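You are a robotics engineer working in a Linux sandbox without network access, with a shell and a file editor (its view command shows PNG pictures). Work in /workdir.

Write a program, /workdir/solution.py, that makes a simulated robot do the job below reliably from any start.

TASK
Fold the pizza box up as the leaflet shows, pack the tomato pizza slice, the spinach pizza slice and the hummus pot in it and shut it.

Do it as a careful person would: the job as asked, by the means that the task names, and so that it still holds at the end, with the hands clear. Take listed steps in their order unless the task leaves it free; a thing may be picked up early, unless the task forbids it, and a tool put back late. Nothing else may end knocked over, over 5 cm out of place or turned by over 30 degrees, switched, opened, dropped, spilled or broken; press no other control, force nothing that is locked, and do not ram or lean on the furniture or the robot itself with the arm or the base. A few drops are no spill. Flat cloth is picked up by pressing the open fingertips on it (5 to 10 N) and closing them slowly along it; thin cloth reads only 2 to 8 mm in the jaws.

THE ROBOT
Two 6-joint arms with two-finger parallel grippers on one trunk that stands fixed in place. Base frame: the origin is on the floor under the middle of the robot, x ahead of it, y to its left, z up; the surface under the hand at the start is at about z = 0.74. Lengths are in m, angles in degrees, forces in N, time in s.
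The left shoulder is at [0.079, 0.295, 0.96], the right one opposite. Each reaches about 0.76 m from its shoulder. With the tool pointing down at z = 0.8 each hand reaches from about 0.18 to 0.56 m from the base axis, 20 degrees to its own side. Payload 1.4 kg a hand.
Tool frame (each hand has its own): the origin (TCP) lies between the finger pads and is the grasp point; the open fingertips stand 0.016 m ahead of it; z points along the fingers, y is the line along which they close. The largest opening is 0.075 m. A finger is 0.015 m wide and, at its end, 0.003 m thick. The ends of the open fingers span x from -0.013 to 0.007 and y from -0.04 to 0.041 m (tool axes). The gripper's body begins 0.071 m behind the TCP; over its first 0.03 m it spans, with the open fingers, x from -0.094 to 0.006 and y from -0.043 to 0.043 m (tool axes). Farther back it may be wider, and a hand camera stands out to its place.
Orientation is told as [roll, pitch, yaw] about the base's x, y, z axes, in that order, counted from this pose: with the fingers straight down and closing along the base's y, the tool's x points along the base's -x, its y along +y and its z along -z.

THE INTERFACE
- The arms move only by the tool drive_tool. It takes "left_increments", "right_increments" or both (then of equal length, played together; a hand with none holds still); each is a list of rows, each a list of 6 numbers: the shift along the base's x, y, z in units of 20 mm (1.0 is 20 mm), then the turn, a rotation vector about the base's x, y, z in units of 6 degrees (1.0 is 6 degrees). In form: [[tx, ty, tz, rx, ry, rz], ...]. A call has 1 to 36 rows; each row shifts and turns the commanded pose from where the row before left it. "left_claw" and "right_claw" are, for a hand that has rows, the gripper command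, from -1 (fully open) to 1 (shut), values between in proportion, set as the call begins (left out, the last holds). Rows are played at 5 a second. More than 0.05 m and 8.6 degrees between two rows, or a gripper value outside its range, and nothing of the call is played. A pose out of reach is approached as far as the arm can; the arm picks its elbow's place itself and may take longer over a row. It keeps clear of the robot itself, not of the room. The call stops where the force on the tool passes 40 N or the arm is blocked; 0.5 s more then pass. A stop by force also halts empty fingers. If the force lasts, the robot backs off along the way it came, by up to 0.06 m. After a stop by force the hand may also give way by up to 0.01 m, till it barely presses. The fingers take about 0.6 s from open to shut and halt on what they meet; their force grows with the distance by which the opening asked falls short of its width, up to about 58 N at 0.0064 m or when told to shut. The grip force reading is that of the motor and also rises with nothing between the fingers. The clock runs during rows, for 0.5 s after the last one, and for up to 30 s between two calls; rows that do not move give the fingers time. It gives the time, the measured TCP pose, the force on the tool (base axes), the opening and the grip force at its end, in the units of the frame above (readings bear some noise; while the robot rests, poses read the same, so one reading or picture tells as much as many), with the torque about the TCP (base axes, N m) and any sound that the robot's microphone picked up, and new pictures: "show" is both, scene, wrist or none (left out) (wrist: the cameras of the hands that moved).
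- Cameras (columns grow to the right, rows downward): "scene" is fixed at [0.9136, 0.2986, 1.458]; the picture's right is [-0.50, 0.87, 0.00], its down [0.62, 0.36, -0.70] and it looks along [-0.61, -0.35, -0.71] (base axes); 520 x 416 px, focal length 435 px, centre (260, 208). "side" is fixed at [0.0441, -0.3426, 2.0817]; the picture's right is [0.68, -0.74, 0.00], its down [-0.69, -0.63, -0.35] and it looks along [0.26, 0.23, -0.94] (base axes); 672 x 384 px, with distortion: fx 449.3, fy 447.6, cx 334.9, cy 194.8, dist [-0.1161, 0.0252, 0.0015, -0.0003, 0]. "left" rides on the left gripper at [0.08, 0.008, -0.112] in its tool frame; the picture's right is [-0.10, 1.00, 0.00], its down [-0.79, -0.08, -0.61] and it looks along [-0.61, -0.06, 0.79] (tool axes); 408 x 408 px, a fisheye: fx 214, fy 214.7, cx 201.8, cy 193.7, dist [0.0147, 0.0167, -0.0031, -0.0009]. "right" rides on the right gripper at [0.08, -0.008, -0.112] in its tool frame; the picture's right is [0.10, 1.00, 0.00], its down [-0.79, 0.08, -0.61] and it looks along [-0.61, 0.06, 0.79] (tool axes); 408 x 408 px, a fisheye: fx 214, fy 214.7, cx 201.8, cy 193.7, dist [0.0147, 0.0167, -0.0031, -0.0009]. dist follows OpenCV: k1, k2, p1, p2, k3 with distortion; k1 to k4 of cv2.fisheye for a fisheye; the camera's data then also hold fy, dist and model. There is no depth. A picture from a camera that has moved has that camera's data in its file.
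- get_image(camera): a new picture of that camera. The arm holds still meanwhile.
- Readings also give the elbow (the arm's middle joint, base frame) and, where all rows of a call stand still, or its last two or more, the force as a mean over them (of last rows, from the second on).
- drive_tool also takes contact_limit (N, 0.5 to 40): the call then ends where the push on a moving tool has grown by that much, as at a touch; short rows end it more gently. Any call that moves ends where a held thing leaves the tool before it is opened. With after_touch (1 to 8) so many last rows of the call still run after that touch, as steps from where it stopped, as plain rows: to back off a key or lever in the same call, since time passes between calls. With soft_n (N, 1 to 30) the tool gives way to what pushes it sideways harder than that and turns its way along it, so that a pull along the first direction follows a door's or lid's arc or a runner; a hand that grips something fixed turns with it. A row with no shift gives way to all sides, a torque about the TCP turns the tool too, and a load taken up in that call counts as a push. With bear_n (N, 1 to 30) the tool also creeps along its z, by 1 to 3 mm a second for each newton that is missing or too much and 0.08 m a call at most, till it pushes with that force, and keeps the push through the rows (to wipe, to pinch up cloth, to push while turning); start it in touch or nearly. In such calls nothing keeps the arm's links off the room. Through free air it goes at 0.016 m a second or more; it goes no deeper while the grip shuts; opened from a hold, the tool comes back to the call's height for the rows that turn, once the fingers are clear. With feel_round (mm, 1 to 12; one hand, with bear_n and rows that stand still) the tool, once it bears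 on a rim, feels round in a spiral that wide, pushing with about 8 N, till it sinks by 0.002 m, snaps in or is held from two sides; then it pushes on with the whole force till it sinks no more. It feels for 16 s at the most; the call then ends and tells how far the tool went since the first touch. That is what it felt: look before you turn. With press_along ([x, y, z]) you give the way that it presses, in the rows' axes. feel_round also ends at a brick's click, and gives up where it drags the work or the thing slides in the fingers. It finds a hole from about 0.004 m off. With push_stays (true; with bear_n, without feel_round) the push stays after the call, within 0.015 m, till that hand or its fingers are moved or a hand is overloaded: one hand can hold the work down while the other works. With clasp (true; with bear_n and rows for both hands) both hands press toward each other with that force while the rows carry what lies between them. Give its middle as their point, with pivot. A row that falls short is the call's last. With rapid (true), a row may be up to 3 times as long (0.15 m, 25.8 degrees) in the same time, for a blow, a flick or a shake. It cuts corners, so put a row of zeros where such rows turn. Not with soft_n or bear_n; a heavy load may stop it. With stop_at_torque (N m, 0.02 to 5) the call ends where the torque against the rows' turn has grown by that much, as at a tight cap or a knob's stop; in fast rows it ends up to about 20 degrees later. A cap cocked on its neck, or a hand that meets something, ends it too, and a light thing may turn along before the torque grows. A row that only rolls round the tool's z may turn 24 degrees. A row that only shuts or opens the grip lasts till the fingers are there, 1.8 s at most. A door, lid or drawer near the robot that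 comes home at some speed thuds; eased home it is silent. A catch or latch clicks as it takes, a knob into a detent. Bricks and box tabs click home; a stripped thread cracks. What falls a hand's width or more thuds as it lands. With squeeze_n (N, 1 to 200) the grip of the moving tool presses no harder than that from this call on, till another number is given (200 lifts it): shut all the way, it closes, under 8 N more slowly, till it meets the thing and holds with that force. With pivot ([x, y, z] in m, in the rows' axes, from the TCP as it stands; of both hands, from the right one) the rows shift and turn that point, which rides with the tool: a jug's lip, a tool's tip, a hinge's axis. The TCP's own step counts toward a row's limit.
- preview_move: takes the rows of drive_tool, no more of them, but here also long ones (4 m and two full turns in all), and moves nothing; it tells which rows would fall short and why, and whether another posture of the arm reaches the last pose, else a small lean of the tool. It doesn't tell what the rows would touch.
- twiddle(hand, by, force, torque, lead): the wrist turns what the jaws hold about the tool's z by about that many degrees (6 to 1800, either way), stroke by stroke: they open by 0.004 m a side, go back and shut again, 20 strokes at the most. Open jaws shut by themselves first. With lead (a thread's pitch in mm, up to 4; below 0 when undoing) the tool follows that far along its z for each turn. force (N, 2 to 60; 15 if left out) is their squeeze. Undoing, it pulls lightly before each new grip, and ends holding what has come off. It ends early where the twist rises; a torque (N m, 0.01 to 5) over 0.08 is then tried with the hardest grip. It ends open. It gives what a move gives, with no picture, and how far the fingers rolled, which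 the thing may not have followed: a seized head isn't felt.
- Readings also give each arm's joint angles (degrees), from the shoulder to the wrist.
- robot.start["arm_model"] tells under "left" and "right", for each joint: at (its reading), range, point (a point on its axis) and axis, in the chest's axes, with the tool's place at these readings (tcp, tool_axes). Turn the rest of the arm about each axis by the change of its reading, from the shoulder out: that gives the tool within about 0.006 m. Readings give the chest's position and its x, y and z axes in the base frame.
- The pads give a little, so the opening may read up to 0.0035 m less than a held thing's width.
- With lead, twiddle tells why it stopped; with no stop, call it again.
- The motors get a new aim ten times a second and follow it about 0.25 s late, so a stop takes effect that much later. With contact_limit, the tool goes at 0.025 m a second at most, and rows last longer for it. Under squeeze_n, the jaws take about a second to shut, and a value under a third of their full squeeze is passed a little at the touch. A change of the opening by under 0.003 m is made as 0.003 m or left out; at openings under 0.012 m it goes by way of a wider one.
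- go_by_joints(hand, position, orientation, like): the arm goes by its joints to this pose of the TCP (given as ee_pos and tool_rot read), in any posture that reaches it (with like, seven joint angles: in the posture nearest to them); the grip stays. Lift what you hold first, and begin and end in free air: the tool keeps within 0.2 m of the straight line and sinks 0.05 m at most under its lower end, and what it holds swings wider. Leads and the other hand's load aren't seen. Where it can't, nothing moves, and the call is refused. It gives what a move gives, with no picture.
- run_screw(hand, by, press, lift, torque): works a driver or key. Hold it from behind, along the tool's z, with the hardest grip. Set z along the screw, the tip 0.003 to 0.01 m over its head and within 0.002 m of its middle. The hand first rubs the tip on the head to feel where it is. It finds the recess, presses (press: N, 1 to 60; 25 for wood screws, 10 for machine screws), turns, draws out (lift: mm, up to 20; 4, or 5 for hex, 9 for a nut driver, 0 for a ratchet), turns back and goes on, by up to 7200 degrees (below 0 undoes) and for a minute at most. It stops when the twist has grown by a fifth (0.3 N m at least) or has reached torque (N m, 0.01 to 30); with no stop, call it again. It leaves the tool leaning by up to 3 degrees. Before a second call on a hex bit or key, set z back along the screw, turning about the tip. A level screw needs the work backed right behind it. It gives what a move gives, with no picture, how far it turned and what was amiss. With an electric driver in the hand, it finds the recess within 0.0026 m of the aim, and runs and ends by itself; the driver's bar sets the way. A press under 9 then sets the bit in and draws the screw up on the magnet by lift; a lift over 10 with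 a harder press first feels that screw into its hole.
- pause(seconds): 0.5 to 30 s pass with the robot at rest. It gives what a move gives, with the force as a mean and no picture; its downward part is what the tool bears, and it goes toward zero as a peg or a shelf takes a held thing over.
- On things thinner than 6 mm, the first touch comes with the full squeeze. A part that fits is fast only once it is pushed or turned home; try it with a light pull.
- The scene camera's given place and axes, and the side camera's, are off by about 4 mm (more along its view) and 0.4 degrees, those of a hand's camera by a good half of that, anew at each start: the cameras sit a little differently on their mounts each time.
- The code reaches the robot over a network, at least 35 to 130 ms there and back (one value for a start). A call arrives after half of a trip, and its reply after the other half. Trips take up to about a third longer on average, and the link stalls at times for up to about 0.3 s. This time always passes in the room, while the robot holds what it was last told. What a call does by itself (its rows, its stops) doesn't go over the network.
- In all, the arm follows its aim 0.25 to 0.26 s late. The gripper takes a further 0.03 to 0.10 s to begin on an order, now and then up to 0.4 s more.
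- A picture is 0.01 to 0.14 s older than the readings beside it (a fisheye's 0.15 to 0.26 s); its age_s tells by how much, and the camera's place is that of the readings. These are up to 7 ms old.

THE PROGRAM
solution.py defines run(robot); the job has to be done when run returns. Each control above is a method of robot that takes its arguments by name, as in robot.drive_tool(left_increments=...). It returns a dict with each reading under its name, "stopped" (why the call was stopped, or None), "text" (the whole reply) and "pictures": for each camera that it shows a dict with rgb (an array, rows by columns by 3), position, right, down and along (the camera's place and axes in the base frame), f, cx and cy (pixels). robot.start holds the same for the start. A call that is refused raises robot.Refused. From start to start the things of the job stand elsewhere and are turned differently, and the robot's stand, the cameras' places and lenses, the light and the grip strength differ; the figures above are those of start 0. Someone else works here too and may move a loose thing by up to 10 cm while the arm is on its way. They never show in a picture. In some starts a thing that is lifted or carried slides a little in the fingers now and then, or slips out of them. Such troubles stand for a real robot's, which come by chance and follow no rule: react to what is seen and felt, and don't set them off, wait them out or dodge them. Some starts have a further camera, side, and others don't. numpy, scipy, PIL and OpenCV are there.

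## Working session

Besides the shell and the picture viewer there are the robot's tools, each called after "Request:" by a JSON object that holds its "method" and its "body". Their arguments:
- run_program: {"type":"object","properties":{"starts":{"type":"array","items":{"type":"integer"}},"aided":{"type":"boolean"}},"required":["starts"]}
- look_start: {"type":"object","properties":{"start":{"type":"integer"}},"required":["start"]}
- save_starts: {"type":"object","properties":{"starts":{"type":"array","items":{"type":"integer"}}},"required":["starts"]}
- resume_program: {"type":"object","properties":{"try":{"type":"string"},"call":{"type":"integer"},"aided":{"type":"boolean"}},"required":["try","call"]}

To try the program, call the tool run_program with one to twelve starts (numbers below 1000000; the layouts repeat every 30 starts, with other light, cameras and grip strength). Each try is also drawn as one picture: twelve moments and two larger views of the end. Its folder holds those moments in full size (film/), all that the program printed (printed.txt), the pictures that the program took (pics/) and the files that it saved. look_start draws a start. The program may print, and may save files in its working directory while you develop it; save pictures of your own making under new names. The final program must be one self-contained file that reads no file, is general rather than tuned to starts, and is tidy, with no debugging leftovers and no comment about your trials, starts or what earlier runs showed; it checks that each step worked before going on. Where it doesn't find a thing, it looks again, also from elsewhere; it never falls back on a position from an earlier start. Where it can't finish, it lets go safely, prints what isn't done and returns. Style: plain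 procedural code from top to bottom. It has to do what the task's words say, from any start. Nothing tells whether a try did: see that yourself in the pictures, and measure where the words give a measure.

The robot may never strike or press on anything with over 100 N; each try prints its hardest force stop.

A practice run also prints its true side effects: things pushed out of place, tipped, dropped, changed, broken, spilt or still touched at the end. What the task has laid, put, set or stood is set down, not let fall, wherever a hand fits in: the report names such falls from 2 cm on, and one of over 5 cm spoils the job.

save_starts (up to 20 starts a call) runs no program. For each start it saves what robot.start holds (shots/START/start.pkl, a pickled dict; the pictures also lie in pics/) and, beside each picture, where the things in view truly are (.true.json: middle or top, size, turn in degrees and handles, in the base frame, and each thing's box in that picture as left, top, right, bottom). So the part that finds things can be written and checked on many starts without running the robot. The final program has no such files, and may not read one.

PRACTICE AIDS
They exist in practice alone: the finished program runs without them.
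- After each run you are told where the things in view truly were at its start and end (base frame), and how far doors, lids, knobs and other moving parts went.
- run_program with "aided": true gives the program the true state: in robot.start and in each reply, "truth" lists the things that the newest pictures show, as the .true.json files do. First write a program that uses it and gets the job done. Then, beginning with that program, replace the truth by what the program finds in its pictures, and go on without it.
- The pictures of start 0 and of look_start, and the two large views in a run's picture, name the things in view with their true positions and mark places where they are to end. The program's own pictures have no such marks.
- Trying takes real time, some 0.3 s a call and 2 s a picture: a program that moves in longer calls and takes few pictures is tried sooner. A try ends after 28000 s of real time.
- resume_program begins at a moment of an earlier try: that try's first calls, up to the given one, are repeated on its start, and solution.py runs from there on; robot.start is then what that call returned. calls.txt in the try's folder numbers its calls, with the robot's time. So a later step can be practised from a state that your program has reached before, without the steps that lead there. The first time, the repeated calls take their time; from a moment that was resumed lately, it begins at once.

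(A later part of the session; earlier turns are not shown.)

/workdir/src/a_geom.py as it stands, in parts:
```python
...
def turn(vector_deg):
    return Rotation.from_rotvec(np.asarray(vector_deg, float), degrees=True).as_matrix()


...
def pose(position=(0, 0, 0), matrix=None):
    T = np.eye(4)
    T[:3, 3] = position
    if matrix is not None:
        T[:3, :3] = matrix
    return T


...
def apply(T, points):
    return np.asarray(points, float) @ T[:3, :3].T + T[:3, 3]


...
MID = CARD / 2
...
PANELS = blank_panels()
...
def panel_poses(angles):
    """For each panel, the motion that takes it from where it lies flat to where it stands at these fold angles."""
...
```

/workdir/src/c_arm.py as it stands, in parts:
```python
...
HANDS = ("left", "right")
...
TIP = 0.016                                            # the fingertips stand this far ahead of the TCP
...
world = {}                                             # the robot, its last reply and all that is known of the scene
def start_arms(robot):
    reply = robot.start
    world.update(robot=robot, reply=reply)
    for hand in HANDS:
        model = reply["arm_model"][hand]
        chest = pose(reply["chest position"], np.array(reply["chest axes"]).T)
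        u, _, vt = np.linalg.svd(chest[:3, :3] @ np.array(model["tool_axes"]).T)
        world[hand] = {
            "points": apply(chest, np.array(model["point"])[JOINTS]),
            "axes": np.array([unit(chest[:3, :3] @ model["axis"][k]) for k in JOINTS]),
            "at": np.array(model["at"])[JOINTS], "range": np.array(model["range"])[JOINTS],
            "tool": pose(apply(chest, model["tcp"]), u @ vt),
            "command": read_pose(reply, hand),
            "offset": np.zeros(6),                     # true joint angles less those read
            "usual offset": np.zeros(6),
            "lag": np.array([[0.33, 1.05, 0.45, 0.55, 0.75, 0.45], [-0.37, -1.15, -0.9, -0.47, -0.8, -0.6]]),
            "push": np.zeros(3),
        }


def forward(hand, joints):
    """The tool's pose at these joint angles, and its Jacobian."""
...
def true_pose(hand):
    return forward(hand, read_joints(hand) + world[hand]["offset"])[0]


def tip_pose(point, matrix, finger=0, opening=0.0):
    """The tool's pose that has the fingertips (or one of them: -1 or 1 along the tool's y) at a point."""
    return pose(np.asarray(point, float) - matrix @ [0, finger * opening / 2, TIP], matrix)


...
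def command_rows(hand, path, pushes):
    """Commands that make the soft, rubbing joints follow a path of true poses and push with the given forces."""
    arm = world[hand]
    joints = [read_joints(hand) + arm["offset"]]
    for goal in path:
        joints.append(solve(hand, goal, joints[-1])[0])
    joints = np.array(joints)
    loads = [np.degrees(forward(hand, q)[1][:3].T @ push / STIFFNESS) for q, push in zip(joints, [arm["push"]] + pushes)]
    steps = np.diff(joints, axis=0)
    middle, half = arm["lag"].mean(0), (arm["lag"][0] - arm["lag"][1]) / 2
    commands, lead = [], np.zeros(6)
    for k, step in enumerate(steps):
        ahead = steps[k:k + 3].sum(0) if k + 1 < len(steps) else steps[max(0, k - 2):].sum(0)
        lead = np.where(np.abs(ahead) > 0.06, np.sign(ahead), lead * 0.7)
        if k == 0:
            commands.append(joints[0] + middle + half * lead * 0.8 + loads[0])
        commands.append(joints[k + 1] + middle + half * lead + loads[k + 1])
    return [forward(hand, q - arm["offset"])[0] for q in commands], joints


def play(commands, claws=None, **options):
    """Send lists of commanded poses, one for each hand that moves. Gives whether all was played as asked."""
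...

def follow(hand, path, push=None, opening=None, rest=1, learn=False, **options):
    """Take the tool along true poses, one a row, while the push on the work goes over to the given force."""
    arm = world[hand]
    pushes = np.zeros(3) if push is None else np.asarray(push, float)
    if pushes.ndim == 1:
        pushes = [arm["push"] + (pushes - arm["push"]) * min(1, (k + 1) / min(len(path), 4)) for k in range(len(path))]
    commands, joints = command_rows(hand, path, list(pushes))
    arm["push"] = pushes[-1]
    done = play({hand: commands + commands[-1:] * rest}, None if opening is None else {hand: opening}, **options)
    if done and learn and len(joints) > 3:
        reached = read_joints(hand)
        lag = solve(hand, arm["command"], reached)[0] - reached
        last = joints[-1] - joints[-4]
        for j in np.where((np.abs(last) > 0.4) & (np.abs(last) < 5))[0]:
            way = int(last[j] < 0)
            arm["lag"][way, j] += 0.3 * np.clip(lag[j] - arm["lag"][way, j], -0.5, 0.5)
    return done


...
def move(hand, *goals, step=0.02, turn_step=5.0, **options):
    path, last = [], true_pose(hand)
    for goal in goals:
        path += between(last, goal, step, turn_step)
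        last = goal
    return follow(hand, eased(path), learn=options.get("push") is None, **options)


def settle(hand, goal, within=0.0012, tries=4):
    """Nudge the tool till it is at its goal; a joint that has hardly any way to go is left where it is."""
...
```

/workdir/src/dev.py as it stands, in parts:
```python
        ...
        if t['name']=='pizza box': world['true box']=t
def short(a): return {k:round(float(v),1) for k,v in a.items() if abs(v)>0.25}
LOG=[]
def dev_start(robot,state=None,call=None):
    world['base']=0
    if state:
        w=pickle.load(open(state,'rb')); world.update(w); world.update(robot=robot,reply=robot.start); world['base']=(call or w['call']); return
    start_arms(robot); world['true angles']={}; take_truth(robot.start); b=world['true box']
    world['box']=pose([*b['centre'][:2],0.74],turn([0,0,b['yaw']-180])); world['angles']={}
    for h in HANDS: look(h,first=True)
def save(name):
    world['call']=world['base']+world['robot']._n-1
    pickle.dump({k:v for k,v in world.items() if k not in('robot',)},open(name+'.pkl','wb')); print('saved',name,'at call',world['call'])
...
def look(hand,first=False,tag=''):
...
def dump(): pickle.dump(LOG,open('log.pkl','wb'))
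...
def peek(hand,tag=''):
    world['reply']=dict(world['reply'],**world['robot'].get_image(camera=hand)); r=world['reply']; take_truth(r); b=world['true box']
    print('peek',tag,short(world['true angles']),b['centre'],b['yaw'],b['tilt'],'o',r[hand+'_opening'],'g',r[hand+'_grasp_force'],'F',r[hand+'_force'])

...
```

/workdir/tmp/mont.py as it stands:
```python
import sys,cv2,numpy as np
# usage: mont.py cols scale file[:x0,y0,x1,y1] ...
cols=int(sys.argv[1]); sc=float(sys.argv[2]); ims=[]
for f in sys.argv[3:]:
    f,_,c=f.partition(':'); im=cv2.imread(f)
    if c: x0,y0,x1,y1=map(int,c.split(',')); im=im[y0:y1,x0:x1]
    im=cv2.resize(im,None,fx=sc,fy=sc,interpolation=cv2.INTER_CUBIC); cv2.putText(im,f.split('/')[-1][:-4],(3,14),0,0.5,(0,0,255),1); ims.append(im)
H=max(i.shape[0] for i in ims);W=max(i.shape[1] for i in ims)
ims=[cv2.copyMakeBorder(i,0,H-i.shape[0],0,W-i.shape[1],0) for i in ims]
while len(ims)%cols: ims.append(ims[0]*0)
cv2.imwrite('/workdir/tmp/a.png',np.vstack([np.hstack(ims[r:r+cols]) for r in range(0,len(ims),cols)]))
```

Request:
{"method": "run_program", "body": {"starts": [0]}}

```text
start 0: the program ran to its end; ended at 1 s after 12 calls; force stops 0; side effects: none; picture: runs/018_start0/film.png
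truly, at the start (base frame, m): pizza box middle [0.342, -0.09, 0.741], turned 169.0 degrees; tomato pizza slice middle [0.26, 0.268, 0.748], turned 170.0 degrees; pizza box inside top [0.342, -0.092, 0.743], turned 169.0 degrees; spinach pizza slice middle [0.411, 0.136, 0.748], turned -100.0 degrees; hummus pot middle [0.58, 0.241, 0.75], turned 59.0 degrees; pan support middle [0.359, 0.294, 0.781], turned 90.0 degrees; pan support middle [0.403, 0.294, 0.781], turned 90.0 degrees; pan support middle [0.447, 0.294, 0.781], turned 90.0 degrees; pizza box right side middle [0.228, -0.068, 0.741], turned to 0.0 degrees (shut 90.0, open 0.0); drying block middle [0.425, 0.308, 0.752], turned -90.0 degrees; pizza box right front ear middle [0.249, 0.037, 0.741], turned to -0.0 degrees (shut 90.0, open 0.0); pan support middle [0.491, 0.294, 0.781], turned 90.0 degrees; pizza box right back ear middle [0.208, -0.172, 0.741], turned to 0.0 degrees (shut 90.0, open 0.0); pizza box front wall middle [0.363, 0.014, 0.741], turned to -0.0 degrees (shut 90.0, open 0.0); pizza box back wall middle [0.322, -0.195, 0.741], turned to -0.0 degrees (shut 90.0, open 0.0); pizza box wall top middle [0.368, 0.041, 0.741], turned to -0.0 degrees (shut 90.0, open 0.0)
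truly, at the end (base frame, m): pizza box middle [0.342, -0.09, 0.741], turned 169.0 degrees; tomato pizza slice middle [0.26, 0.268, 0.748], turned 170.0 degrees; pizza box inside top [0.342, -0.092, 0.743], turned 169.0 degrees; spinach pizza slice middle [0.411, 0.136, 0.748], turned -100.0 degrees; hummus pot middle [0.58, 0.241, 0.75], turned 59.0 degrees; pan support middle [0.359, 0.294, 0.781], turned 90.0 degrees; pan support middle [0.403, 0.294, 0.781], turned 90.0 degrees; pan support middle [0.447, 0.294, 0.781], turned 90.0 degrees; pizza box right side middle [0.228, -0.068, 0.741], turned to 0.0 degrees (shut 90.0, open 0.0); drying block middle [0.425, 0.308, 0.752], turned -90.0 degrees; pizza box right front ear middle [0.249, 0.037, 0.741], turned to -0.0 degrees (shut 90.0, open 0.0); pan support middle [0.491, 0.294, 0.781], turned 90.0 degrees; pizza box right back ear middle [0.208, -0.172, 0.741], turned to 0.0 degrees (shut 90.0, open 0.0); pizza box front wall middle [0.363, 0.014, 0.741], turned to -0.0 degrees (shut 90.0, open 0.0); pizza box back wall middle [0.322, -0.195, 0.741], turned to -0.0 degrees (shut 90.0, open 0.0); pizza box wall top middle [0.368, 0.041, 0.741], turned to -0.0 degrees (shut 90.0, open 0.0)
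truly, parts that move: pizza box right side turns from 90 (shut) to 0 (open) degrees: 0 at the start, 0 to 0 on the way, 0 at the end; pizza box right front ear turns from 90 (shut) to 0 (open) degrees: -0 at the start, -0 to -0 on the way, -0 at the end; pizza box right back ear turns from 90 (shut) to 0 (open) degrees: 0 at the start, 0 to 0 on the way, 0 at the end; pizza box front wall turns from 90 (shut) to 0 (open) degrees: -0 at the start, -0 to -0 on the way, -0 at the end; pizza box back wall turns from 90 (shut) to 0 (open) degrees: -0 at the start, -0 to -0 on the way, -0 at the end; pizza box wall top turns from 90 (shut) to 0 (open) degrees: -0 at the start, -0 to -0 on the way, -0 at the end
uld meet the robot's body; short by 0.008 m and 0.0 degrees; no clear posture reaches the last pose from here)
-0.1 90 -35 right hand would fall short: row 1, 2, 18, 19, 20, 21, 22, 23 (row 1: joint 4 at its end (1 is at the shoulder); short by 0.045 m and 26.0 degrees; no clear posture reaches the last pose from here)
-0.1 0 0 right hand would fall short: row 20, 21, 22, 23 (row 20: the arm would meet the robot's body; short by 0.012 m and 0.0 degrees; no clear posture reaches the last pose from here)
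-0.1 90 25 right hand would fall short: row 11, 12, 13, 14, 15, 16, 17, 18, 19, 20, 21, 22, 23 (row 11: the arm would meet the robot's body; short by 0.006 m and 0.0 degrees; no clear posture reaches the last pose from here)
-0.3 90 0 right hand would fall short: row 14, 15, 16, 17, 18, 19, 20, 21, 22, 23 (row 14: the arm would meet the robot's body; short by 0.008 m and 0.0 degrees; no clear posture reaches the last pose from here)
-0.3 90 -35 right hand would fall short: row 1, 18, 19, 20, 21, 22, 23 (row 1: joint 4 at its end (1 is at the shoulder); short by 0.039 m and 14.0 degrees; no clear posture reaches the last pose from here)
-0.3 0 0 right hand would fall short: row 16, 17, 18, 19, 20, 21, 22, 23 (row 16: the arm would meet the robot's body; short by 0.006 m and 0.0 degrees; no clear posture reaches the last pose from here)
-0.3 90 25 right hand would fall short: row 11, 12, 13, 14, 15, 16, 17, 18, 19, 20, 21, 22, 23 (row 11: joint 3 at its end (1 is at the shoulder); short by 0.01 m and 0.0 degrees; no clear posture reaches the last pose from here)
-0.42 90 0 right hand would fall short: row 14, 15, 16, 17, 18, 19, 20, 21, 22, 23 (row 14: the arm would meet the robot's body; short by 0.008 m and 0.0 degrees; no clear posture reaches the last pose from here)
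-0.42 90 -35 right hand would fall short: row 1, 18, 19, 20, 21, 22, 23 (row 1: joint 4 at its end (1 is at the shoulder); short by 0.059 m and 15.0 degrees; no clear posture reaches the last pose from here)
-0.42 0 0 right hand would fall short: row 20, 21, 22, 23 (row 20: the arm would meet the robot's body; short by 0.011 m and 0.0 degrees; no clear posture reaches the last pose from here)
-0.42 90 25 right hand would fall short: row 11, 12, 13, 14, 15, 16, 17, 18, 19, 20, 21, 22, 23 (row 11: joint 6 at its end (1 is at the shoulder); short by 0.011 m and 0.0 degrees; no clear posture reaches the last pose from here)
dict_keys(['stopped', 'text', 'right hand would fall short', 'pictures'])
```

```bash
cd /workdir; python3 - <<'E'
s=open('src/c_arm.py').read()
s=s.replace('"push": np.zeros(3),','"push": np.zeros(6),')
s=s.replace('forward(hand, q)[1][:3].T @ push','forward(hand, q)[1].T @ push')
old=s[s.index('def follow('):s.index('    commands, joints = command_rows')]
new='''def follow(hand, path, push=None, push_at=(0, 0, TIP), opening=None, rest=1, learn=False, **options):
    """Take the tool along true poses, one a row, while its push on the work goes over to the given force."""
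    arm = world[hand]
    forces = np.broadcast_to(np.zeros(3) if push is None else np.asarray(push, float), (len(path), 3))
    pushes = []
    for k, (T, force) in enumerate(zip(path, forces)):
        share = min(1, (k + 1) / min(len(path), 4))
        pushes.append(arm["push"] * (1 - share) + share * np.r_[force, np.cross(T[:3, :3] @ push_at, force)])
'''
s=s.replace(old,new)
open('src/c_arm.py','w').write(s)
s=open('src/dev.py').read()
s=s.replace("world['base']=(call or w['call']); return","world['base']=(call or w['call'])\n        for h in HANDS: world[h]['push']=np.r_[world[h]['push'],0,0,0][:6]\n        return")
s+='''
def cosd(a): return np.cos(np.radians(a))
def sind(a): return np.sin(np.radians(a))
def rd(h): r=world['reply']; return f"w {r[h+'_opening']*1000:.1f} g {r[h+'_grasp_force']} F {r[h+'_force']}"
'''
open('src/dev.py','w').write(s)
E
cat > solution.py <<'E'
import sys; sys.path.insert(0,'/workdir/src')
from dev import *
def stroke(h,name,L,t,sense,d,top,sq=16,pr=24,wend=0.0,step=4,close=8):
    parent,point,axis,_=PANELS[name]
    def frame():
        P=world['box']@panel_poses(world['angles'])[parent]; k=P[:3,:3]@axis; n=P[:3,2]; o=np.cross(n,k)
        return apply(P,point+axis*t),k,o,n
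    def G(z,a,w):
        c,k,o,n=frame(); y=sense*o; R=turn(k*a)@np.stack([np.cross(y,-n),y,-n],1)
        return tip_pose(c-o*d+n*(z+MID),R,-sense,w)
    s=world['angles'].get(name,0); a0=-2 if s<8 else 3
    hi=max(0.008,L*sind(s)*0+0.008)
    move(h,G(L*sind(s)+0.012,a0,.075),opening=0.075,squeeze_n=200); look(h)
    move(h,G(hi,a0,.075),step=0.01); settle(h,G(hi,a0,.075)); move(h,G(0,a0,.075),step=0.003,push=[0,0,0])
    at_=(0,0,TIP) if s<8 else (0,-sense*0.037,TIP)
    follow(h,[G(0,a0,.075)]*4,push=[0,0,-pr],push_at=at_,rest=2)
    play({h:[world[h]['command']]*close},{h:wend},squeeze_n=sq); peek(h,'closed')
    c,k,o,n=frame(); w=world['reply'][h+'_opening']; T0=true_pose(h); piv=apply(T0,[0,-sense*w/2,TIP])
    for a in range(step,top+1,step):
        w=world['reply'][h+'_opening']
        follow(h,[tip_pose(piv,turn(k*(a-f*step))@T0[:3,:3],-sense,w) for f in (.75,.5,.25,0)],push=[0,0,-pr],push_at=(0,-sense*w/2,TIP))
        peek(h,f'roll {a} {np.degrees(np.arccos(-true_pose(h)[2,2])):.0f}')
        if world['reply'][h+'_opening']<max(0.004,wend+0.002): break
    T=true_pose(h); w=world['reply'][h+'_opening']
    follow(h,[T]*3,push=[0,0,0]); follow(h,[pose(n*0.002)@T],opening=0.075,squeeze_n=200,rest=3); peek(h,'open')
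    move(h,T@pose([0,0,-0.045]),G(0.06,0,.075)); look(h)
def run(robot):
    dev_start(robot,'/workdir/runs/015_start0/hover.pkl')
    h='right'
    stroke(h,'far side',.049,0,-1,0.018,40); save('s1')
    s=world['angles']['far side']
    stroke(h,'far side',.049,0,-1,0.070-.049*cosd(s),36,wend=0.025); save('s2')
    dump()
E
```

```text
(no output)
```

Request:
{"method": "resume_program", "body": {"try": "runs/015_start0", "call": 8, "aided": true}}

```text
start 0: the program ran to its end; ended at 96 s after 65 calls; force stops 2, the hardest at 40 N; side effects: none; picture: runs/019_start0/film.png
truly, at the start (base frame, m): pizza box middle [0.342, -0.09, 0.741], turned 169.0 degrees; tomato pizza slice middle [0.26, 0.268, 0.748], turned 170.0 degrees; pizza box inside top [0.342, -0.092, 0.743], turned 169.0 degrees; spinach pizza slice middle [0.411, 0.136, 0.748], turned -100.0 degrees; hummus pot middle [0.58, 0.241, 0.75], turned 59.0 degrees; pan support middle [0.359, 0.294, 0.781], turned 90.0 degrees; pan support middle [0.403, 0.294, 0.781], turned 90.0 degrees; pan support middle [0.447, 0.294, 0.781], turned 90.0 degrees; pizza box right side middle [0.228, -0.068, 0.741], turned to 0.0 degrees (shut 90.0, open 0.0); drying block middle [0.425, 0.308, 0.752], turned -90.0 degrees; pizza box right front ear middle [0.249, 0.037, 0.741], turned to -0.0 degrees (shut 90.0, open 0.0); pan support middle [0.491, 0.294, 0.781], turned 90.0 degrees; pizza box right back ear middle [0.208, -0.172, 0.741], turned to 0.0 degrees (shut 90.0, open 0.0); pizza box front wall middle [0.363, 0.014, 0.741], turned to -0.0 degrees (shut 90.0, open 0.0); pizza box back wall middle [0.322, -0.195, 0.741], turned to -0.0 degrees (shut 90.0, open 0.0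); pizza box wall top middle [0.368, 0.041, 0.741], turned to -0.0 degrees (shut 90.0, open 0.0)
truly, at the end (base frame, m): pizza box middle [0.335, -0.087, 0.742], turned 170.0 degrees; tomato pizza slice middle [0.26, 0.268, 0.748], turned 170.0 degrees; pizza box inside top [0.335, -0.089, 0.743], turned 170.0 degrees; spinach pizza slice middle [0.411, 0.136, 0.748], turned -100.0 degrees; hummus pot middle [0.58, 0.241, 0.75], turned 59.0 degrees; pizza box left side middle [0.449, -0.107, 0.748], turned to 14.4 degrees (shut 90.0, open 0.0); pizza box left back ear middle [0.431, -0.211, 0.748], turned to 0.1 degrees (shut 90.0, open 0.0); pizza box left front ear middle [0.467, -0.001, 0.748], turned to 0.0 degrees (shut 90.0, open 0.0); pizza box back wall middle [0.317, -0.192, 0.742], turned to -0.0 degrees (shut 90.0, open 0.0); pizza box front wall middle [0.353, 0.017, 0.742], turned to 0.2 degrees (shut 90.0, open 0.0); pizza box wall top middle [0.358, 0.045, 0.742], turned to -0.0 degrees (shut 90.0, open 0.0); pan support middle [0.359, 0.294, 0.781], turned 90.0 degrees; pizza box inner wall middle [0.363, 0.072, 0.742], turned to -0.0 degrees (shut 90.0, open 0.0); pan support middle [0.403, 0.294, 0.781], turned 90.0 degrees; pizza box left lid wing middle [0.404, -0.313, 0.742], turned to 0.1 degrees (shut 90.0, open 0.0); leaflet middle [0.678, -0.1, 0.873], turned -85.0 degrees
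truly, parts that move: pizza box right side turns from 90 (shut) to 0 (open) degrees: 0 at the start, 0 to 0 on the way, 0 at the end; pizza box right front ear turns from 90 (shut) to 0 (open) degrees: -0 at the start, -0 to -0 on the way, -0 at the end; pizza box right back ear turns from 90 (shut) to 0 (open) degrees: 0 at the start, 0 to 0 on the way, 0 at the end; pizza box front wall turns from 90 (shut) to 0 (open) degrees: -0 at the start, -0 to 0.3 on the way, 0.2 at the end; pizza box back wall turns from 90 (shut) to 0 (open) degrees: -0 at the start, -0 to 0.1 on the way, -0 at the end; pizza box wall top turns from 90 (shut) to 0 (open) degrees: -0 at the start, -0 to -0 on the way, -0 at the end; pizza box left side turns from 90 (shut) to 0 (open) degrees: 0 at the start, 0 to 36 on the way, 14.4 at the end; pizza box left back ear turns from 90 (shut) to 0 (open) degrees: 0 at the start, 0 to 0.1 on the way, 0.1 at the end
its limit at 40 N (the readings are from after the stop); the commanded pose is now the measured one []
peek roll 24 22 {'far side': 8.9} [0.343, -0.091, 0.741] 169.0 0 o 0.0559 g 0.1 F [1.7, 0.6, 1.9]
peek roll 28 25 {'far side': 8.9} [0.343, -0.091, 0.741] 169.0 0 o 0.055 g 0.0 F [4.0, 0.2, 20.5]
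peek roll 32 28 {'far side': 8.9} [0.343, -0.091, 0.741] 169.0 0 o 0.055 g 0.0 F [3.3, -0.1, 22.4]
peek roll 36 32 {'far side': 8.9} [0.343, -0.091, 0.741] 169.0 0 o 0.0549 g 0.1 F [3.1, -0.6, 21.7]
peek roll 40 36 {'far side': 8.9} [0.343, -0.091, 0.741] 169.0 0 o 0.0548 g 0.1 F [4.1, -0.3, 21.2]
peek open {'far side': 8.9} [0.342, -0.09, 0.741] 169.0 0 o 0.0745 g 0.2 F [4.6, 2.8, -1.4]
look  right 126 / 157 corr [0.  1.8 0.4] tips [[144.9, 1.4, 59.6], [70.1, 1.7, 60.3]] {'far side': 8.9} [0.341, -0.09, 0.742] 169.0 0 F [-9.2, -5.6, 1.0] g 0.0
saved s1 at call 41
look  right 107 / 151 corr [ 0.7 -2.6  1. ] tips [[144.9, -1.9, 24.6], [70.1, -2.0, 22.1]] {'far side': 8.9} [0.341, -0.09, 0.742] 169.0 0 F [0.9, -0.3, 3.6] g 0.2
peek closed {'far side': 13.3} [0.341, -0.09, 0.741] 169.0 0 o 0.0718 g 12.9 F [-3.8, -2.9, 25.4]
peek roll 4 5 {'far side': 18.7} [0.341, -0.09, 0.741] 169.0 0 o 0.0712 g 9.9 F [4.1, 1.0, 21.9]
peek roll 8 9 {'far side': 24.6} [0.341, -0.09, 0.741] 169.0 0 o 0.0703 g 13.5 F [3.4, 1.4, 22.6]
peek roll 12 13 {'far side': 30.3} [0.341, -0.09, 0.741] 169.0 0 o 0.0685 g 11.2 F [4.1, 1.8, 22.4]
peek roll 16 17 {'far side': 35.9} [0.341, -0.089, 0.741] 169.0 0 o 0.0634 g 5.1 F [3.2, -0.7, 24.4]
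stopped: stopped in row 2 (right hand): the force on the tool passed its limit at 40 N (the readings are from after the stop); the commanded pose is now the measured one []
peek roll 20 18 {'front': 0.3, 'far side': 34.3} [0.339, -0.089, 0.741] 170.0 0 o 0.0589 g 2.5 F [0.4, -0.2, 1.1]
peek roll 24 26 {'far side': 14.4} [0.338, -0.089, 0.741] 170.0 0 o 0.0576 g 0.1 F [4.0, -1.7, 20.1]
peek roll 28 30 {'far side': 14.4} [0.338, -0.089, 0.741] 170.0 0 o 0.0574 g 0.0 F [4.8, -0.8, 20.6]
peek roll 32 34 {'far side': 14.4} [0.338, -0.089, 0.741] 170.0 0 o 0.0573 g 0.0 F [4.2, -1.3, 20.6]
peek roll 36 37 {'far side': 14.4} [0.338, -0.089, 0.741] 170.0 0 o 0.0573 g 0.1 F [5.0, -0.4, 19.8]
peek open {'far side': 14.4} [0.336, -0.088, 0.741] 170.0 0 o 0.0748 g 0.1 F [5.0, 1.5, -0.1]
look  right 113 / 153 corr [-1.2  3.  -1.9] tips [[147.0, -0.6, 58.8], [72.0, 0.4, 59.0]] {'far side': 14.4} [0.335, -0.087, 0.742] 170.0 0 F [-8.3, -5.3, 0.2] g 0.0
saved s2 at call 73
```

```bash
cd /workdir; cat > tmp/p.sh <<'E'
#!/bin/bash
# print the newest run's output, compactly
d=$(ls -d /workdir/runs/* | tail -1); sed -e 's/np.float64//g' -e "s/'//g" -e 's/, 0.741\]/]/' $d/printed.txt | head -${1:-200} | cut -c1-${2:-220}
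E
chmod +x tmp/p.sh; tmp/p.sh 12
```

```text
look  right 111 / 132 corr [-1.5 -1.4 -1.8] tips [[145.9, -0.2, 6.6], [71.0, -0.6, 10.0]] {} [0.342, -0.09] 169.0 0 F [7.9, 4.4, -2.1] g 0.0
peek closed {} [0.345, -0.091] 169.0 0 o 0.0643 g 14.8 F [1.4, -0.2, 25.2]
peek roll 4 1 {far side: 5.2} [0.345, -0.091] 169.0 0 o 0.0642 g 13.7 F [3.8, 1.3, 21.7]
peek roll 8 5 {far side: 10.0} [0.345, -0.091] 169.0 0 o 0.0639 g 12.6 F [3.4, 1.0, 21.8]
peek roll 12 8 {far side: 15.2} [0.345, -0.091] 169.0 0 o 0.0634 g 9.7 F [3.7, 1.2, 21.3]
peek roll 16 12 {far side: 20.7} [0.345, -0.091] 169.0 0 o 0.0628 g 14.6 F [3.9, 0.7, 21.4]
peek roll 20 16 {far side: 25.9} [0.345, -0.091] 169.0 0 o 0.0622 g 11.2 F [2.5, 0.4, 20.1]
stopped: stopped in row 6 (right hand): the force on the tool passed its limit at 40 N (the readings are from after the stop); the commanded pose is now the measured one []
peek roll 24 22 {far side: 8.9} [0.343, -0.091] 169.0 0 o 0.0559 g 0.1 F [1.7, 0.6, 1.9]
peek roll 28 25 {far side: 8.9} [0.343, -0.091] 169.0 0 o 0.055 g 0.0 F [4.0, 0.2, 20.5]
peek roll 32 28 {far side: 8.9} [0.343, -0.091] 169.0 0 o 0.055 g 0.0 F [3.3, -0.1, 22.4]
peek roll 36 32 {far side: 8.9} [0.343, -0.091] 169.0 0 o 0.0549 g 0.1 F [3.1, -0.6, 21.7]
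```

```bash
cd /workdir; F=($(ls runs/019_start0/pics/*right.png)); echo ${#F[@]}; python3 tmp/mont.py 4 2.2 $(for i in 1 5 6 7 15 18 19 20; do echo ${F[$i]}:130,110,290,230; done)
```

```text
27
```

View /workdir/tmp/a.png

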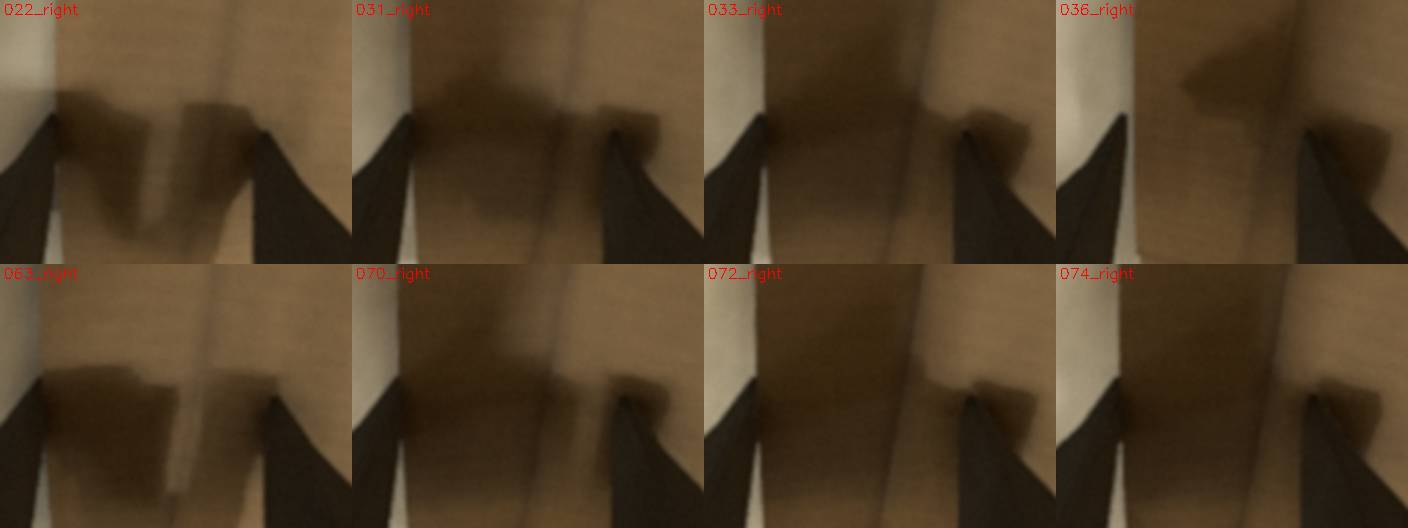

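```bash
cd /workdir; python3 - <<'E'
s=open('solution.py').read()
s=s[:s.index('def run')]+'''def run(robot):
    dev_start(robot,'/workdir/runs/015_start0/hover.pkl')
    h='right'
    stroke(h,'far side',.049,0,-1,0.014,42,sq=11,pr=24,step=3); save('s1')
    s=world['angles']['far side']
    stroke(h,'far side',.049,0,-1,0.070-.049*cosd(s),36,sq=8,pr=20,wend=0.025,step=3,close=12); save('s2')
    dump()
'''
s=s.replace("        follow(h,[tip_pose(piv","        ok=follow(h,[tip_pose(piv").replace("if world['reply'][h+'_opening']<max","if not ok or world['reply'][h+'_opening']<max")
open('solution.py','w').write(s)
s=open('src/dev.py').read()
s=s.replace("""print('peek',tag,short(world['true angles']),b['centre'],b['yaw'],b['tilt'],'o',r[hand+'_opening'],'g',r[hand+'_grasp_force'],'F',r[hand+'_force'])""","""print(tag,short(world['true angles']),b['centre'][:2],b['yaw'],b['tilt'] or '',rd(hand))""")
s=s.replace("if abs(v)>0.25}","if abs(v)>0.9}")
s+='''
import builtins
def quiet():
    """send prints to a file of their own, so the run's reply stays short"""
    f=open('out.txt','w'); old=builtins.print
    def p(*a,**k): k['file']=f; old(*a,**k); f.flush()
    import c_arm,dev,sys
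    for m in list(sys.modules.values()):
        if getattr(m,'__file__',None) and '/workdir/src' in m.__file__: m.print=p
    return p
'''
open('src/dev.py','w').write(s)
s=open('solution.py').read().replace('from dev import *','from dev import *\nprint=quiet()')
open('solution.py','w').write(s)
E
sed -i 's/printed.txt/out.txt/' tmp/p.sh
```

```text
(no output)
```

Request:
{"method": "resume_program", "body": {"try": "runs/015_start0", "call": 8, "aided": true}}

```text
start 0: the program ran to its end; ended at 82 s after 51 calls; force stops 0; side effects: none; picture: runs/020_start0/film.png
truly, at the start (base frame, m): pizza box middle [0.342, -0.09, 0.741], turned 169.0 degrees; tomato pizza slice middle [0.26, 0.268, 0.748], turned 170.0 degrees; pizza box inside top [0.342, -0.092, 0.743], turned 169.0 degrees; spinach pizza slice middle [0.411, 0.136, 0.748], turned -100.0 degrees; hummus pot middle [0.58, 0.241, 0.75], turned 59.0 degrees; pan support middle [0.359, 0.294, 0.781], turned 90.0 degrees; pan support middle [0.403, 0.294, 0.781], turned 90.0 degrees; pan support middle [0.447, 0.294, 0.781], turned 90.0 degrees; pizza box right side middle [0.228, -0.068, 0.741], turned to 0.0 degrees (shut 90.0, open 0.0); drying block middle [0.425, 0.308, 0.752], turned -90.0 degrees; pizza box right front ear middle [0.249, 0.037, 0.741], turned to -0.0 degrees (shut 90.0, open 0.0); pan support middle [0.491, 0.294, 0.781], turned 90.0 degrees; pizza box right back ear middle [0.208, -0.172, 0.741], turned to 0.0 degrees (shut 90.0, open 0.0); pizza box front wall middle [0.363, 0.014, 0.741], turned to -0.0 degrees (shut 90.0, open 0.0); pizza box back wall middle [0.322, -0.195, 0.741], turned to -0.0 degrees (shut 90.0, open 0.0); pizza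 box wall top middle [0.368, 0.041, 0.741], turned to -0.0 degrees (shut 90.0, open 0.0)
truly, at the end (base frame, m): pizza box middle [0.33, -0.084, 0.741], turned 171.0 degrees; tomato pizza slice middle [0.26, 0.268, 0.748], turned 170.0 degrees; pizza box inside top [0.33, -0.086, 0.743], turned 171.0 degrees; spinach pizza slice middle [0.411, 0.136, 0.748], turned -100.0 degrees; hummus pot middle [0.58, 0.241, 0.75], turned 59.0 degrees; pizza box left side middle [0.445, -0.103, 0.742], turned to 0.2 degrees (shut 90.0, open 0.0); pizza box left back ear middle [0.428, -0.207, 0.742], turned to 0.1 degrees (shut 90.0, open 0.0); pizza box left front ear middle [0.462, 0.004, 0.742], turned to 0.1 degrees (shut 90.0, open 0.0); pizza box back wall middle [0.314, -0.189, 0.742], turned to 0.0 degrees (shut 90.0, open 0.0); pizza box front wall middle [0.347, 0.021, 0.742], turned to 0.1 degrees (shut 90.0, open 0.0); pizza box wall top middle [0.352, 0.048, 0.742], turned to 0.0 degrees (shut 90.0, open 0.0); pan support middle [0.359, 0.294, 0.781], turned 90.0 degrees; pizza box inner wall middle [0.356, 0.075, 0.742], turned to 0.0 degrees (shut 90.0, open 0.0); pan support middle [0.403, 0.294, 0.781], turned 90.0 degrees; pizza box left lid wing middle [0.402, -0.309, 0.742], turned to 0.0 degrees (shut 90.0, open 0.0); leaflet middle [0.678, -0.1, 0.873], turned -85.0 degrees
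truly, parts that move: pizza box right side turns from 90 (shut) to 0 (open) degrees: 0 at the start, 0 to 0 on the way, 0 at the end; pizza box right front ear turns from 90 (shut) to 0 (open) degrees: -0 at the start, -0 to -0 on the way, -0 at the end; pizza box right back ear turns from 90 (shut) to 0 (open) degrees: 0 at the start, 0 to 0 on the way, 0 at the end; pizza box front wall turns from 90 (shut) to 0 (open) degrees: -0 at the start, -0 to 0.1 on the way, 0.1 at the end; pizza box back wall turns from 90 (shut) to 0 (open) degrees: -0 at the start, -0 to 0.1 on the way, 0 at the end; pizza box wall top turns from 90 (shut) to 0 (open) degrees: -0 at the start, -0 to -0 on the way, 0 at the end; pizza box left side turns from 90 (shut) to 0 (open) degrees: 0 at the start, 0 to 11 on the way, 0.2 at the end; pizza box left back ear turns from 90 (shut) to 0 (open) degrees: 0 at the start, 0 to 0.1 on the way, 0.1 at the end
```

```bash
cd /workdir; tmp/p.sh
```

```text
look  right 105 / 131 corr [-1.2 -1.1 -1.8] tips [[150.9, -0.9, 5.7], [76.0, -1.0, 9.1]] {} [0.342, -0.09] 169.0 0 F [8.5, 4.6, -2.2] g 0.0
closed {} [0.346, -0.091] 169.0  w 60.4 g 9.5 F [0.5, 0.2, 22.8]
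roll 3 1 {far side: 3.5} [0.346, -0.091] 169.0  w 60.3 g 8.7 F [5.1, 1.0, 21.0]
roll 6 3 {far side: 7.5} [0.346, -0.091] 169.0  w 60.1 g 8.1 F [4.1, 0.8, 21.4]
roll 9 6 {far side: 11.0} [0.346, -0.091] 169.0  w 60.0 g 6.6 F [5.0, 2.1, 22.0]
roll 12 9 {} [0.345, -0.091] 169.0  w 41.3 g 0.0 F [-1.7, 1.7, 17.5]
roll 15 11 {} [0.347, -0.091] 169.0  w 10.3 g 0.0 F [1.2, 1.9, 20.4]
roll 18 15 {} [0.348, -0.091] 169.0  w 0.0 g 30.6 F [3.0, -0.4, 20.3]
open {} [0.334, -0.087] 170.0  w 74.7 g 0.0 F [2.9, -0.4, 3.4]
look  right 134 / 154 corr [0.4 1.9 0.5] tips [[160.8, -2.7, 63.4], [85.8, -1.4, 63.2]] {} [0.334, -0.087] 170.0 0 F [-10.0, -4.7, 1.1] g 0.0
saved s1 at call 36
look  right 116 / 139 corr [ 1.1 -2.9  1.5] tips [[148.0, -2.9, 14.5], [73.0, -2.5, 16.6]] {} [0.334, -0.087] 170.0 0 F [1.4, -0.9, 3.0] g 0.0
closed {} [0.336, -0.087] 170.0  w 70.1 g 7.8 F [1.1, 0.8, 21.1]
roll 3 0 {far side: 3.6} [0.336, -0.087] 170.0  w 70.1 g 7.4 F [3.8, 1.0, 17.9]
roll 6 3 {far side: 8.3} [0.336, -0.087] 170.0  w 69.8 g 5.8 F [4.6, 2.5, 17.3]
roll 9 6 {} [0.336, -0.087] 170.0  w 58.9 g 0.0 F [2.8, 1.6, 17.1]
roll 12 8 {} [0.339, -0.087] 170.0  w 27.8 g 0.0 F [0.7, 0.4, 17.3]
roll 15 13 {} [0.339, -0.087] 170.0  w 24.4 g 0.0 F [4.0, 2.2, 17.1]
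open {} [0.331, -0.084] 171.0  w 74.5 g 0.1 F [5.8, 3.0, -1.4]
look  right 126 / 149 corr [-1.1  2.9 -1.1] tips [[146.9, -2.4, 59.2], [72.1, -1.8, 59.5]] {} [0.33, -0.084] 171.0 0 F [-9.1, -4.9, 0.2] g 0.1
saved s2 at call 59
```

```bash
cd /workdir; python3 - <<'E'
s=open('solution.py').read()
s=s[:s.index('def run')]+'''def run(robot):
    dev_start(robot,'/workdir/runs/015_start0/hover.pkl')
    h='right'
    stroke(h,'far side',.049,0,-1,0.002,42,sq=17,pr=25,step=6); save('s1')
    s=world['angles']['far side']
    stroke(h,'far side',.049,0,-1,0.070-.049*cosd(s),36,sq=10,pr=22,wend=0.025,step=4,close=8); save('s2')
    s=world['angles']['far side']
    stroke(h,'far side',.049,0,-1,0.070-.049*cosd(s),32,sq=10,pr=22,wend=0.025,step=4,close=8); save('s3')
    dump()
'''
s=s.replace("follow(h,[T]*3,push=[0,0,0]); follow(h,[pose(n*0.002)@T],opening=0.075,squeeze_n=200,rest=3); peek(h,'open')","follow(h,[T]*3+[pose(n*z)@T for z in (.002,.004,.006)],push=[0,0,0],opening=min(w+0.008,.075),squeeze_n=200); play({h:[world[h]['command']]*2},{h:.075}); peek(h,'open')")
open('solution.py','w').write(s)
E
```

```text
(no output)
```

Request:
{"method": "resume_program", "body": {"try": "runs/015_start0", "call": 8, "aided": true}}

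```text
start 0: the program ran to its end; ended at 120 s after 79 calls; force stops 1, the hardest at 40 N; side effects: none; picture: runs/021_start0/film.png
truly, at the start (base frame, m): pizza box middle [0.342, -0.09, 0.741], turned 169.0 degrees; tomato pizza slice middle [0.26, 0.268, 0.748], turned 170.0 degrees; pizza box inside top [0.342, -0.092, 0.743], turned 169.0 degrees; spinach pizza slice middle [0.411, 0.136, 0.748], turned -100.0 degrees; hummus pot middle [0.58, 0.241, 0.75], turned 59.0 degrees; pan support middle [0.359, 0.294, 0.781], turned 90.0 degrees; pan support middle [0.403, 0.294, 0.781], turned 90.0 degrees; pan support middle [0.447, 0.294, 0.781], turned 90.0 degrees; pizza box right side middle [0.228, -0.068, 0.741], turned to 0.0 degrees (shut 90.0, open 0.0); drying block middle [0.425, 0.308, 0.752], turned -90.0 degrees; pizza box right front ear middle [0.249, 0.037, 0.741], turned to -0.0 degrees (shut 90.0, open 0.0); pan support middle [0.491, 0.294, 0.781], turned 90.0 degrees; pizza box right back ear middle [0.208, -0.172, 0.741], turned to 0.0 degrees (shut 90.0, open 0.0); pizza box front wall middle [0.363, 0.014, 0.741], turned to -0.0 degrees (shut 90.0, open 0.0); pizza box back wall middle [0.322, -0.195, 0.741], turned to -0.0 degrees (shut 90.0, open 0.0); pizza box wall top middle [0.368, 0.041, 0.741], turned to -0.0 degrees (shut 90.0, open 0.0)
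truly, at the end (base frame, m): pizza box middle [0.32, -0.089, 0.742], turned 172.0 degrees; tomato pizza slice middle [0.26, 0.268, 0.748], turned 170.0 degrees; pizza box inside top [0.32, -0.09, 0.743], turned 172.0 degrees; spinach pizza slice middle [0.411, 0.136, 0.748], turned -100.0 degrees; hummus pot middle [0.58, 0.241, 0.75], turned 59.0 degrees; pizza box left side middle [0.434, -0.105, 0.751], turned to 22.0 degrees (shut 90.0, open 0.0); pizza box left back ear middle [0.419, -0.209, 0.751], turned to 0.1 degrees (shut 90.0, open 0.0); pizza box left front ear middle [0.448, 0.002, 0.751], turned to 0.0 degrees (shut 90.0, open 0.0); pizza box back wall middle [0.305, -0.194, 0.742], turned to -0.0 degrees (shut 90.0, open 0.0); pizza box front wall middle [0.335, 0.017, 0.742], turned to 0.2 degrees (shut 90.0, open 0.0); pizza box wall top middle [0.339, 0.044, 0.742], turned to -0.0 degrees (shut 90.0, open 0.0); pan support middle [0.359, 0.294, 0.781], turned 90.0 degrees; pizza box inner wall middle [0.343, 0.071, 0.742], turned to -0.0 degrees (shut 90.0, open 0.0); pan support middle [0.403, 0.294, 0.781], turned 90.0 degrees; pizza box left lid wing middle [0.396, -0.312, 0.742], turned to 0.0 degrees (shut 90.0, open 0.0); pan support middle [0.447, 0.294, 0.781], turned 90.0 degrees
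truly, parts that move: pizza box right side turns from 90 (shut) to 0 (open) degrees: 0 at the start, 0 to 0.1 on the way, 0.1 at the end; pizza box right front ear turns from 90 (shut) to 0 (open) degrees: -0 at the start, -0 to -0 on the way, -0 at the end; pizza box right back ear turns from 90 (shut) to 0 (open) degrees: 0 at the start, 0 to 0 on the way, 0 at the end; pizza box front wall turns from 90 (shut) to 0 (open) degrees: -0 at the start, -0 to 0.4 on the way, 0.2 at the end; pizza box back wall turns from 90 (shut) to 0 (open) degrees: -0 at the start, -0 to 0.1 on the way, -0 at the end; pizza box wall top turns from 90 (shut) to 0 (open) degrees: -0 at the start, -0 to -0 on the way, -0 at the end; pizza box left side turns from 90 (shut) to 0 (open) degrees: 0 at the start, 0 to 46.1 on the way, 22 at the end; pizza box left back ear turns from 90 (shut) to 0 (open) degrees: 0 at the start, 0 to 0.1 on the way, 0.1 at the end
```

```bash
cd /workdir; tmp/p.sh
```

```text
look  right 108 / 136 corr [ 0.1 -0.4 -1.6] tips [[164.7, -1.1, 8.9], [89.8, -0.9, 11.7]] {} [0.342, -0.09] 169.0 0 F [-1.3, -1.2, -2.6] g 0.0
closed {} [0.351, -0.092] 169.0  w 48.9 g 12.2 F [0.9, 0.3, 24.6]
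roll 6 3 {far side: 6.0} [0.351, -0.092] 169.0  w 48.8 g 10.2 F [4.1, 1.5, 23.4]
roll 12 8 {far side: 11.7} [0.351, -0.092] 169.0  w 48.4 g 16.2 F [4.2, 0.1, 22.2]
roll 18 14 {far side: 17.7} [0.351, -0.092] 169.0  w 48.1 g 14.8 F [4.5, 0.3, 21.5]
roll 24 19 {far side: 23.6} [0.351, -0.092] 169.0  w 47.5 g 11.7 F [5.4, 0.6, 21.6]
roll 30 26 {far side: 29.3} [0.351, -0.092] 169.0  w 44.5 g 11.2 F [2.0, -0.3, 22.8]
roll 36 32 {far side: 35.5} [0.351, -0.092] 169.0  w 44.5 g 11.4 F [3.4, 0.2, 22.4]
roll 42 37 {far side: 40.9} [0.351, -0.092] 169.0  w 44.5 g 11.1 F [3.9, 0.5, 22.4]
open {far side: 13.7} [0.343, -0.092] 170.0  w 74.8 g 0.1 F [1.1, -0.4, -2.2]
look  right 123 / 149 corr [-1.7  2.6 -0.3] tips [[160.1, 1.7, 61.9], [85.1, 2.6, 62.2]] {far side: 13.7} [0.343, -0.092] 170.0 0 F [-9.9, -5.0, 0.7] g 0.0
saved s1 at call 35
look  right 102 / 148 corr [ 0.2 -2.5  0.8] tips [[144.7, -3.1, 27.1], [69.8, -3.2, 23.9]] {far side: 13.7} [0.343, -0.092] 170.0 0 F [8.2, 4.0, -1.8] g 0.1
closed {far side: 13.8} [0.344, -0.092] 170.0  w 67.9 g 12.9 F [2.1, 1.5, 20.7]
roll 4 6 {far side: 19.4} [0.344, -0.092] 170.0  w 67.5 g 9.6 F [3.4, 1.7, 19.6]
roll 8 10 {far side: 25.1} [0.344, -0.092] 170.0  w 66.9 g 5.9 F [4.2, 0.9, 18.4]
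roll 12 14 {far side: 29.2} [0.342, -0.092] 170.0  w 59.5 g 6.8 F [3.2, 0.0, 18.0]
roll 16 19 {far side: 33.9} [0.342, -0.092] 170.0  w 56.5 g 7.2 F [4.4, 0.8, 18.0]
roll 20 23 {far side: 37.5} [0.34, -0.091] 170.0  w 53.4 g 6.4 F [5.6, 0.5, 17.4]
roll 24 27 {far side: 39.2} [0.339, -0.091] 170.0  w 50.3 g 6.4 F [5.4, -0.6, 16.7]
roll 28 31 {far side: 38.3} [0.335, -0.091] 170.0  w 45.4 g 11.1 F [5.4, -0.3, 15.6]
roll 32 35 {far side: 42.4} [0.335, -0.091] 170.0  w 45.4 g 11.1 F [7.5, -1.0, 15.9]
roll 36 38 {far side: 46.1} [0.335, -0.09] 170.0  w 45.4 g 11.4 F [6.4, -2.3, 18.1]
open {far side: 20.6} [0.331, -0.09] 171.0  w 75.0 g 0.0 F [2.7, 0.8, -1.5]
look  right 120 / 143 corr [ 0.7  2.1 -0. ] tips [[155.5, 0.6, 63.2], [80.5, 1.9, 62.7]] {far side: 20.6} [0.331, -0.09] 171.0 0 F [-9.2, -4.3, 0.9] g 0.0
saved s2 at call 65
look  right 124 / 152 corr [-0.8 -2.3  0.4] tips [[141.4, -3.2, 33.7], [66.5, -2.9, 30.2]] {far side: 20.6} [0.331, -0.09] 171.0 0 F [8.2, 4.6, -1.6] g 0.1
closed {far side: 20.8} [0.331, -0.09] 171.0  w 67.3 g 9.5 F [-0.9, 0.3, 22.0]
roll 4 7 {far side: 26.8} [0.33, -0.09] 171.0  w 61.8 g 7.5 F [3.0, 0.8, 19.2]
roll 8 11 {far side: 31.9} [0.33, -0.09] 171.0  w 59.1 g 9.0 F [4.0, 1.3, 18.8]
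roll 12 15 {far side: 36.7} [0.329, -0.09] 171.0  w 55.8 g 7.7 F [3.3, 0.2, 17.4]
roll 16 19 {far side: 40.4} [0.328, -0.09] 171.0  w 52.6 g 7.1 F [4.7, 0.6, 17.0]
stopped: stopped in row 6 (right hand): the force on the tool passed its limit at 40 N (the readings are from after the stop); the commanded pose is now the measured one []
roll 20 23 {far side: 29.4} [0.323, -0.089] 172.0  w 48.4 g 1.2 F [-1.0, -2.2, 0.8]
open {far side: 22.0} [0.32, -0.089] 172.0  w 75.0 g 0.0 F [0.2, 0.7, -1.9]
look  right 111 / 132 corr [0.6 1.3 0.3] tips [[148.8, -0.1, 58.7], [73.8, 0.7, 60.3]] {far side: 22.0} [0.32, -0.089, 0.742] 172.0 0 F [-8.6, -3.8, 0.3] g 0.1
saved s3 at call 87
```

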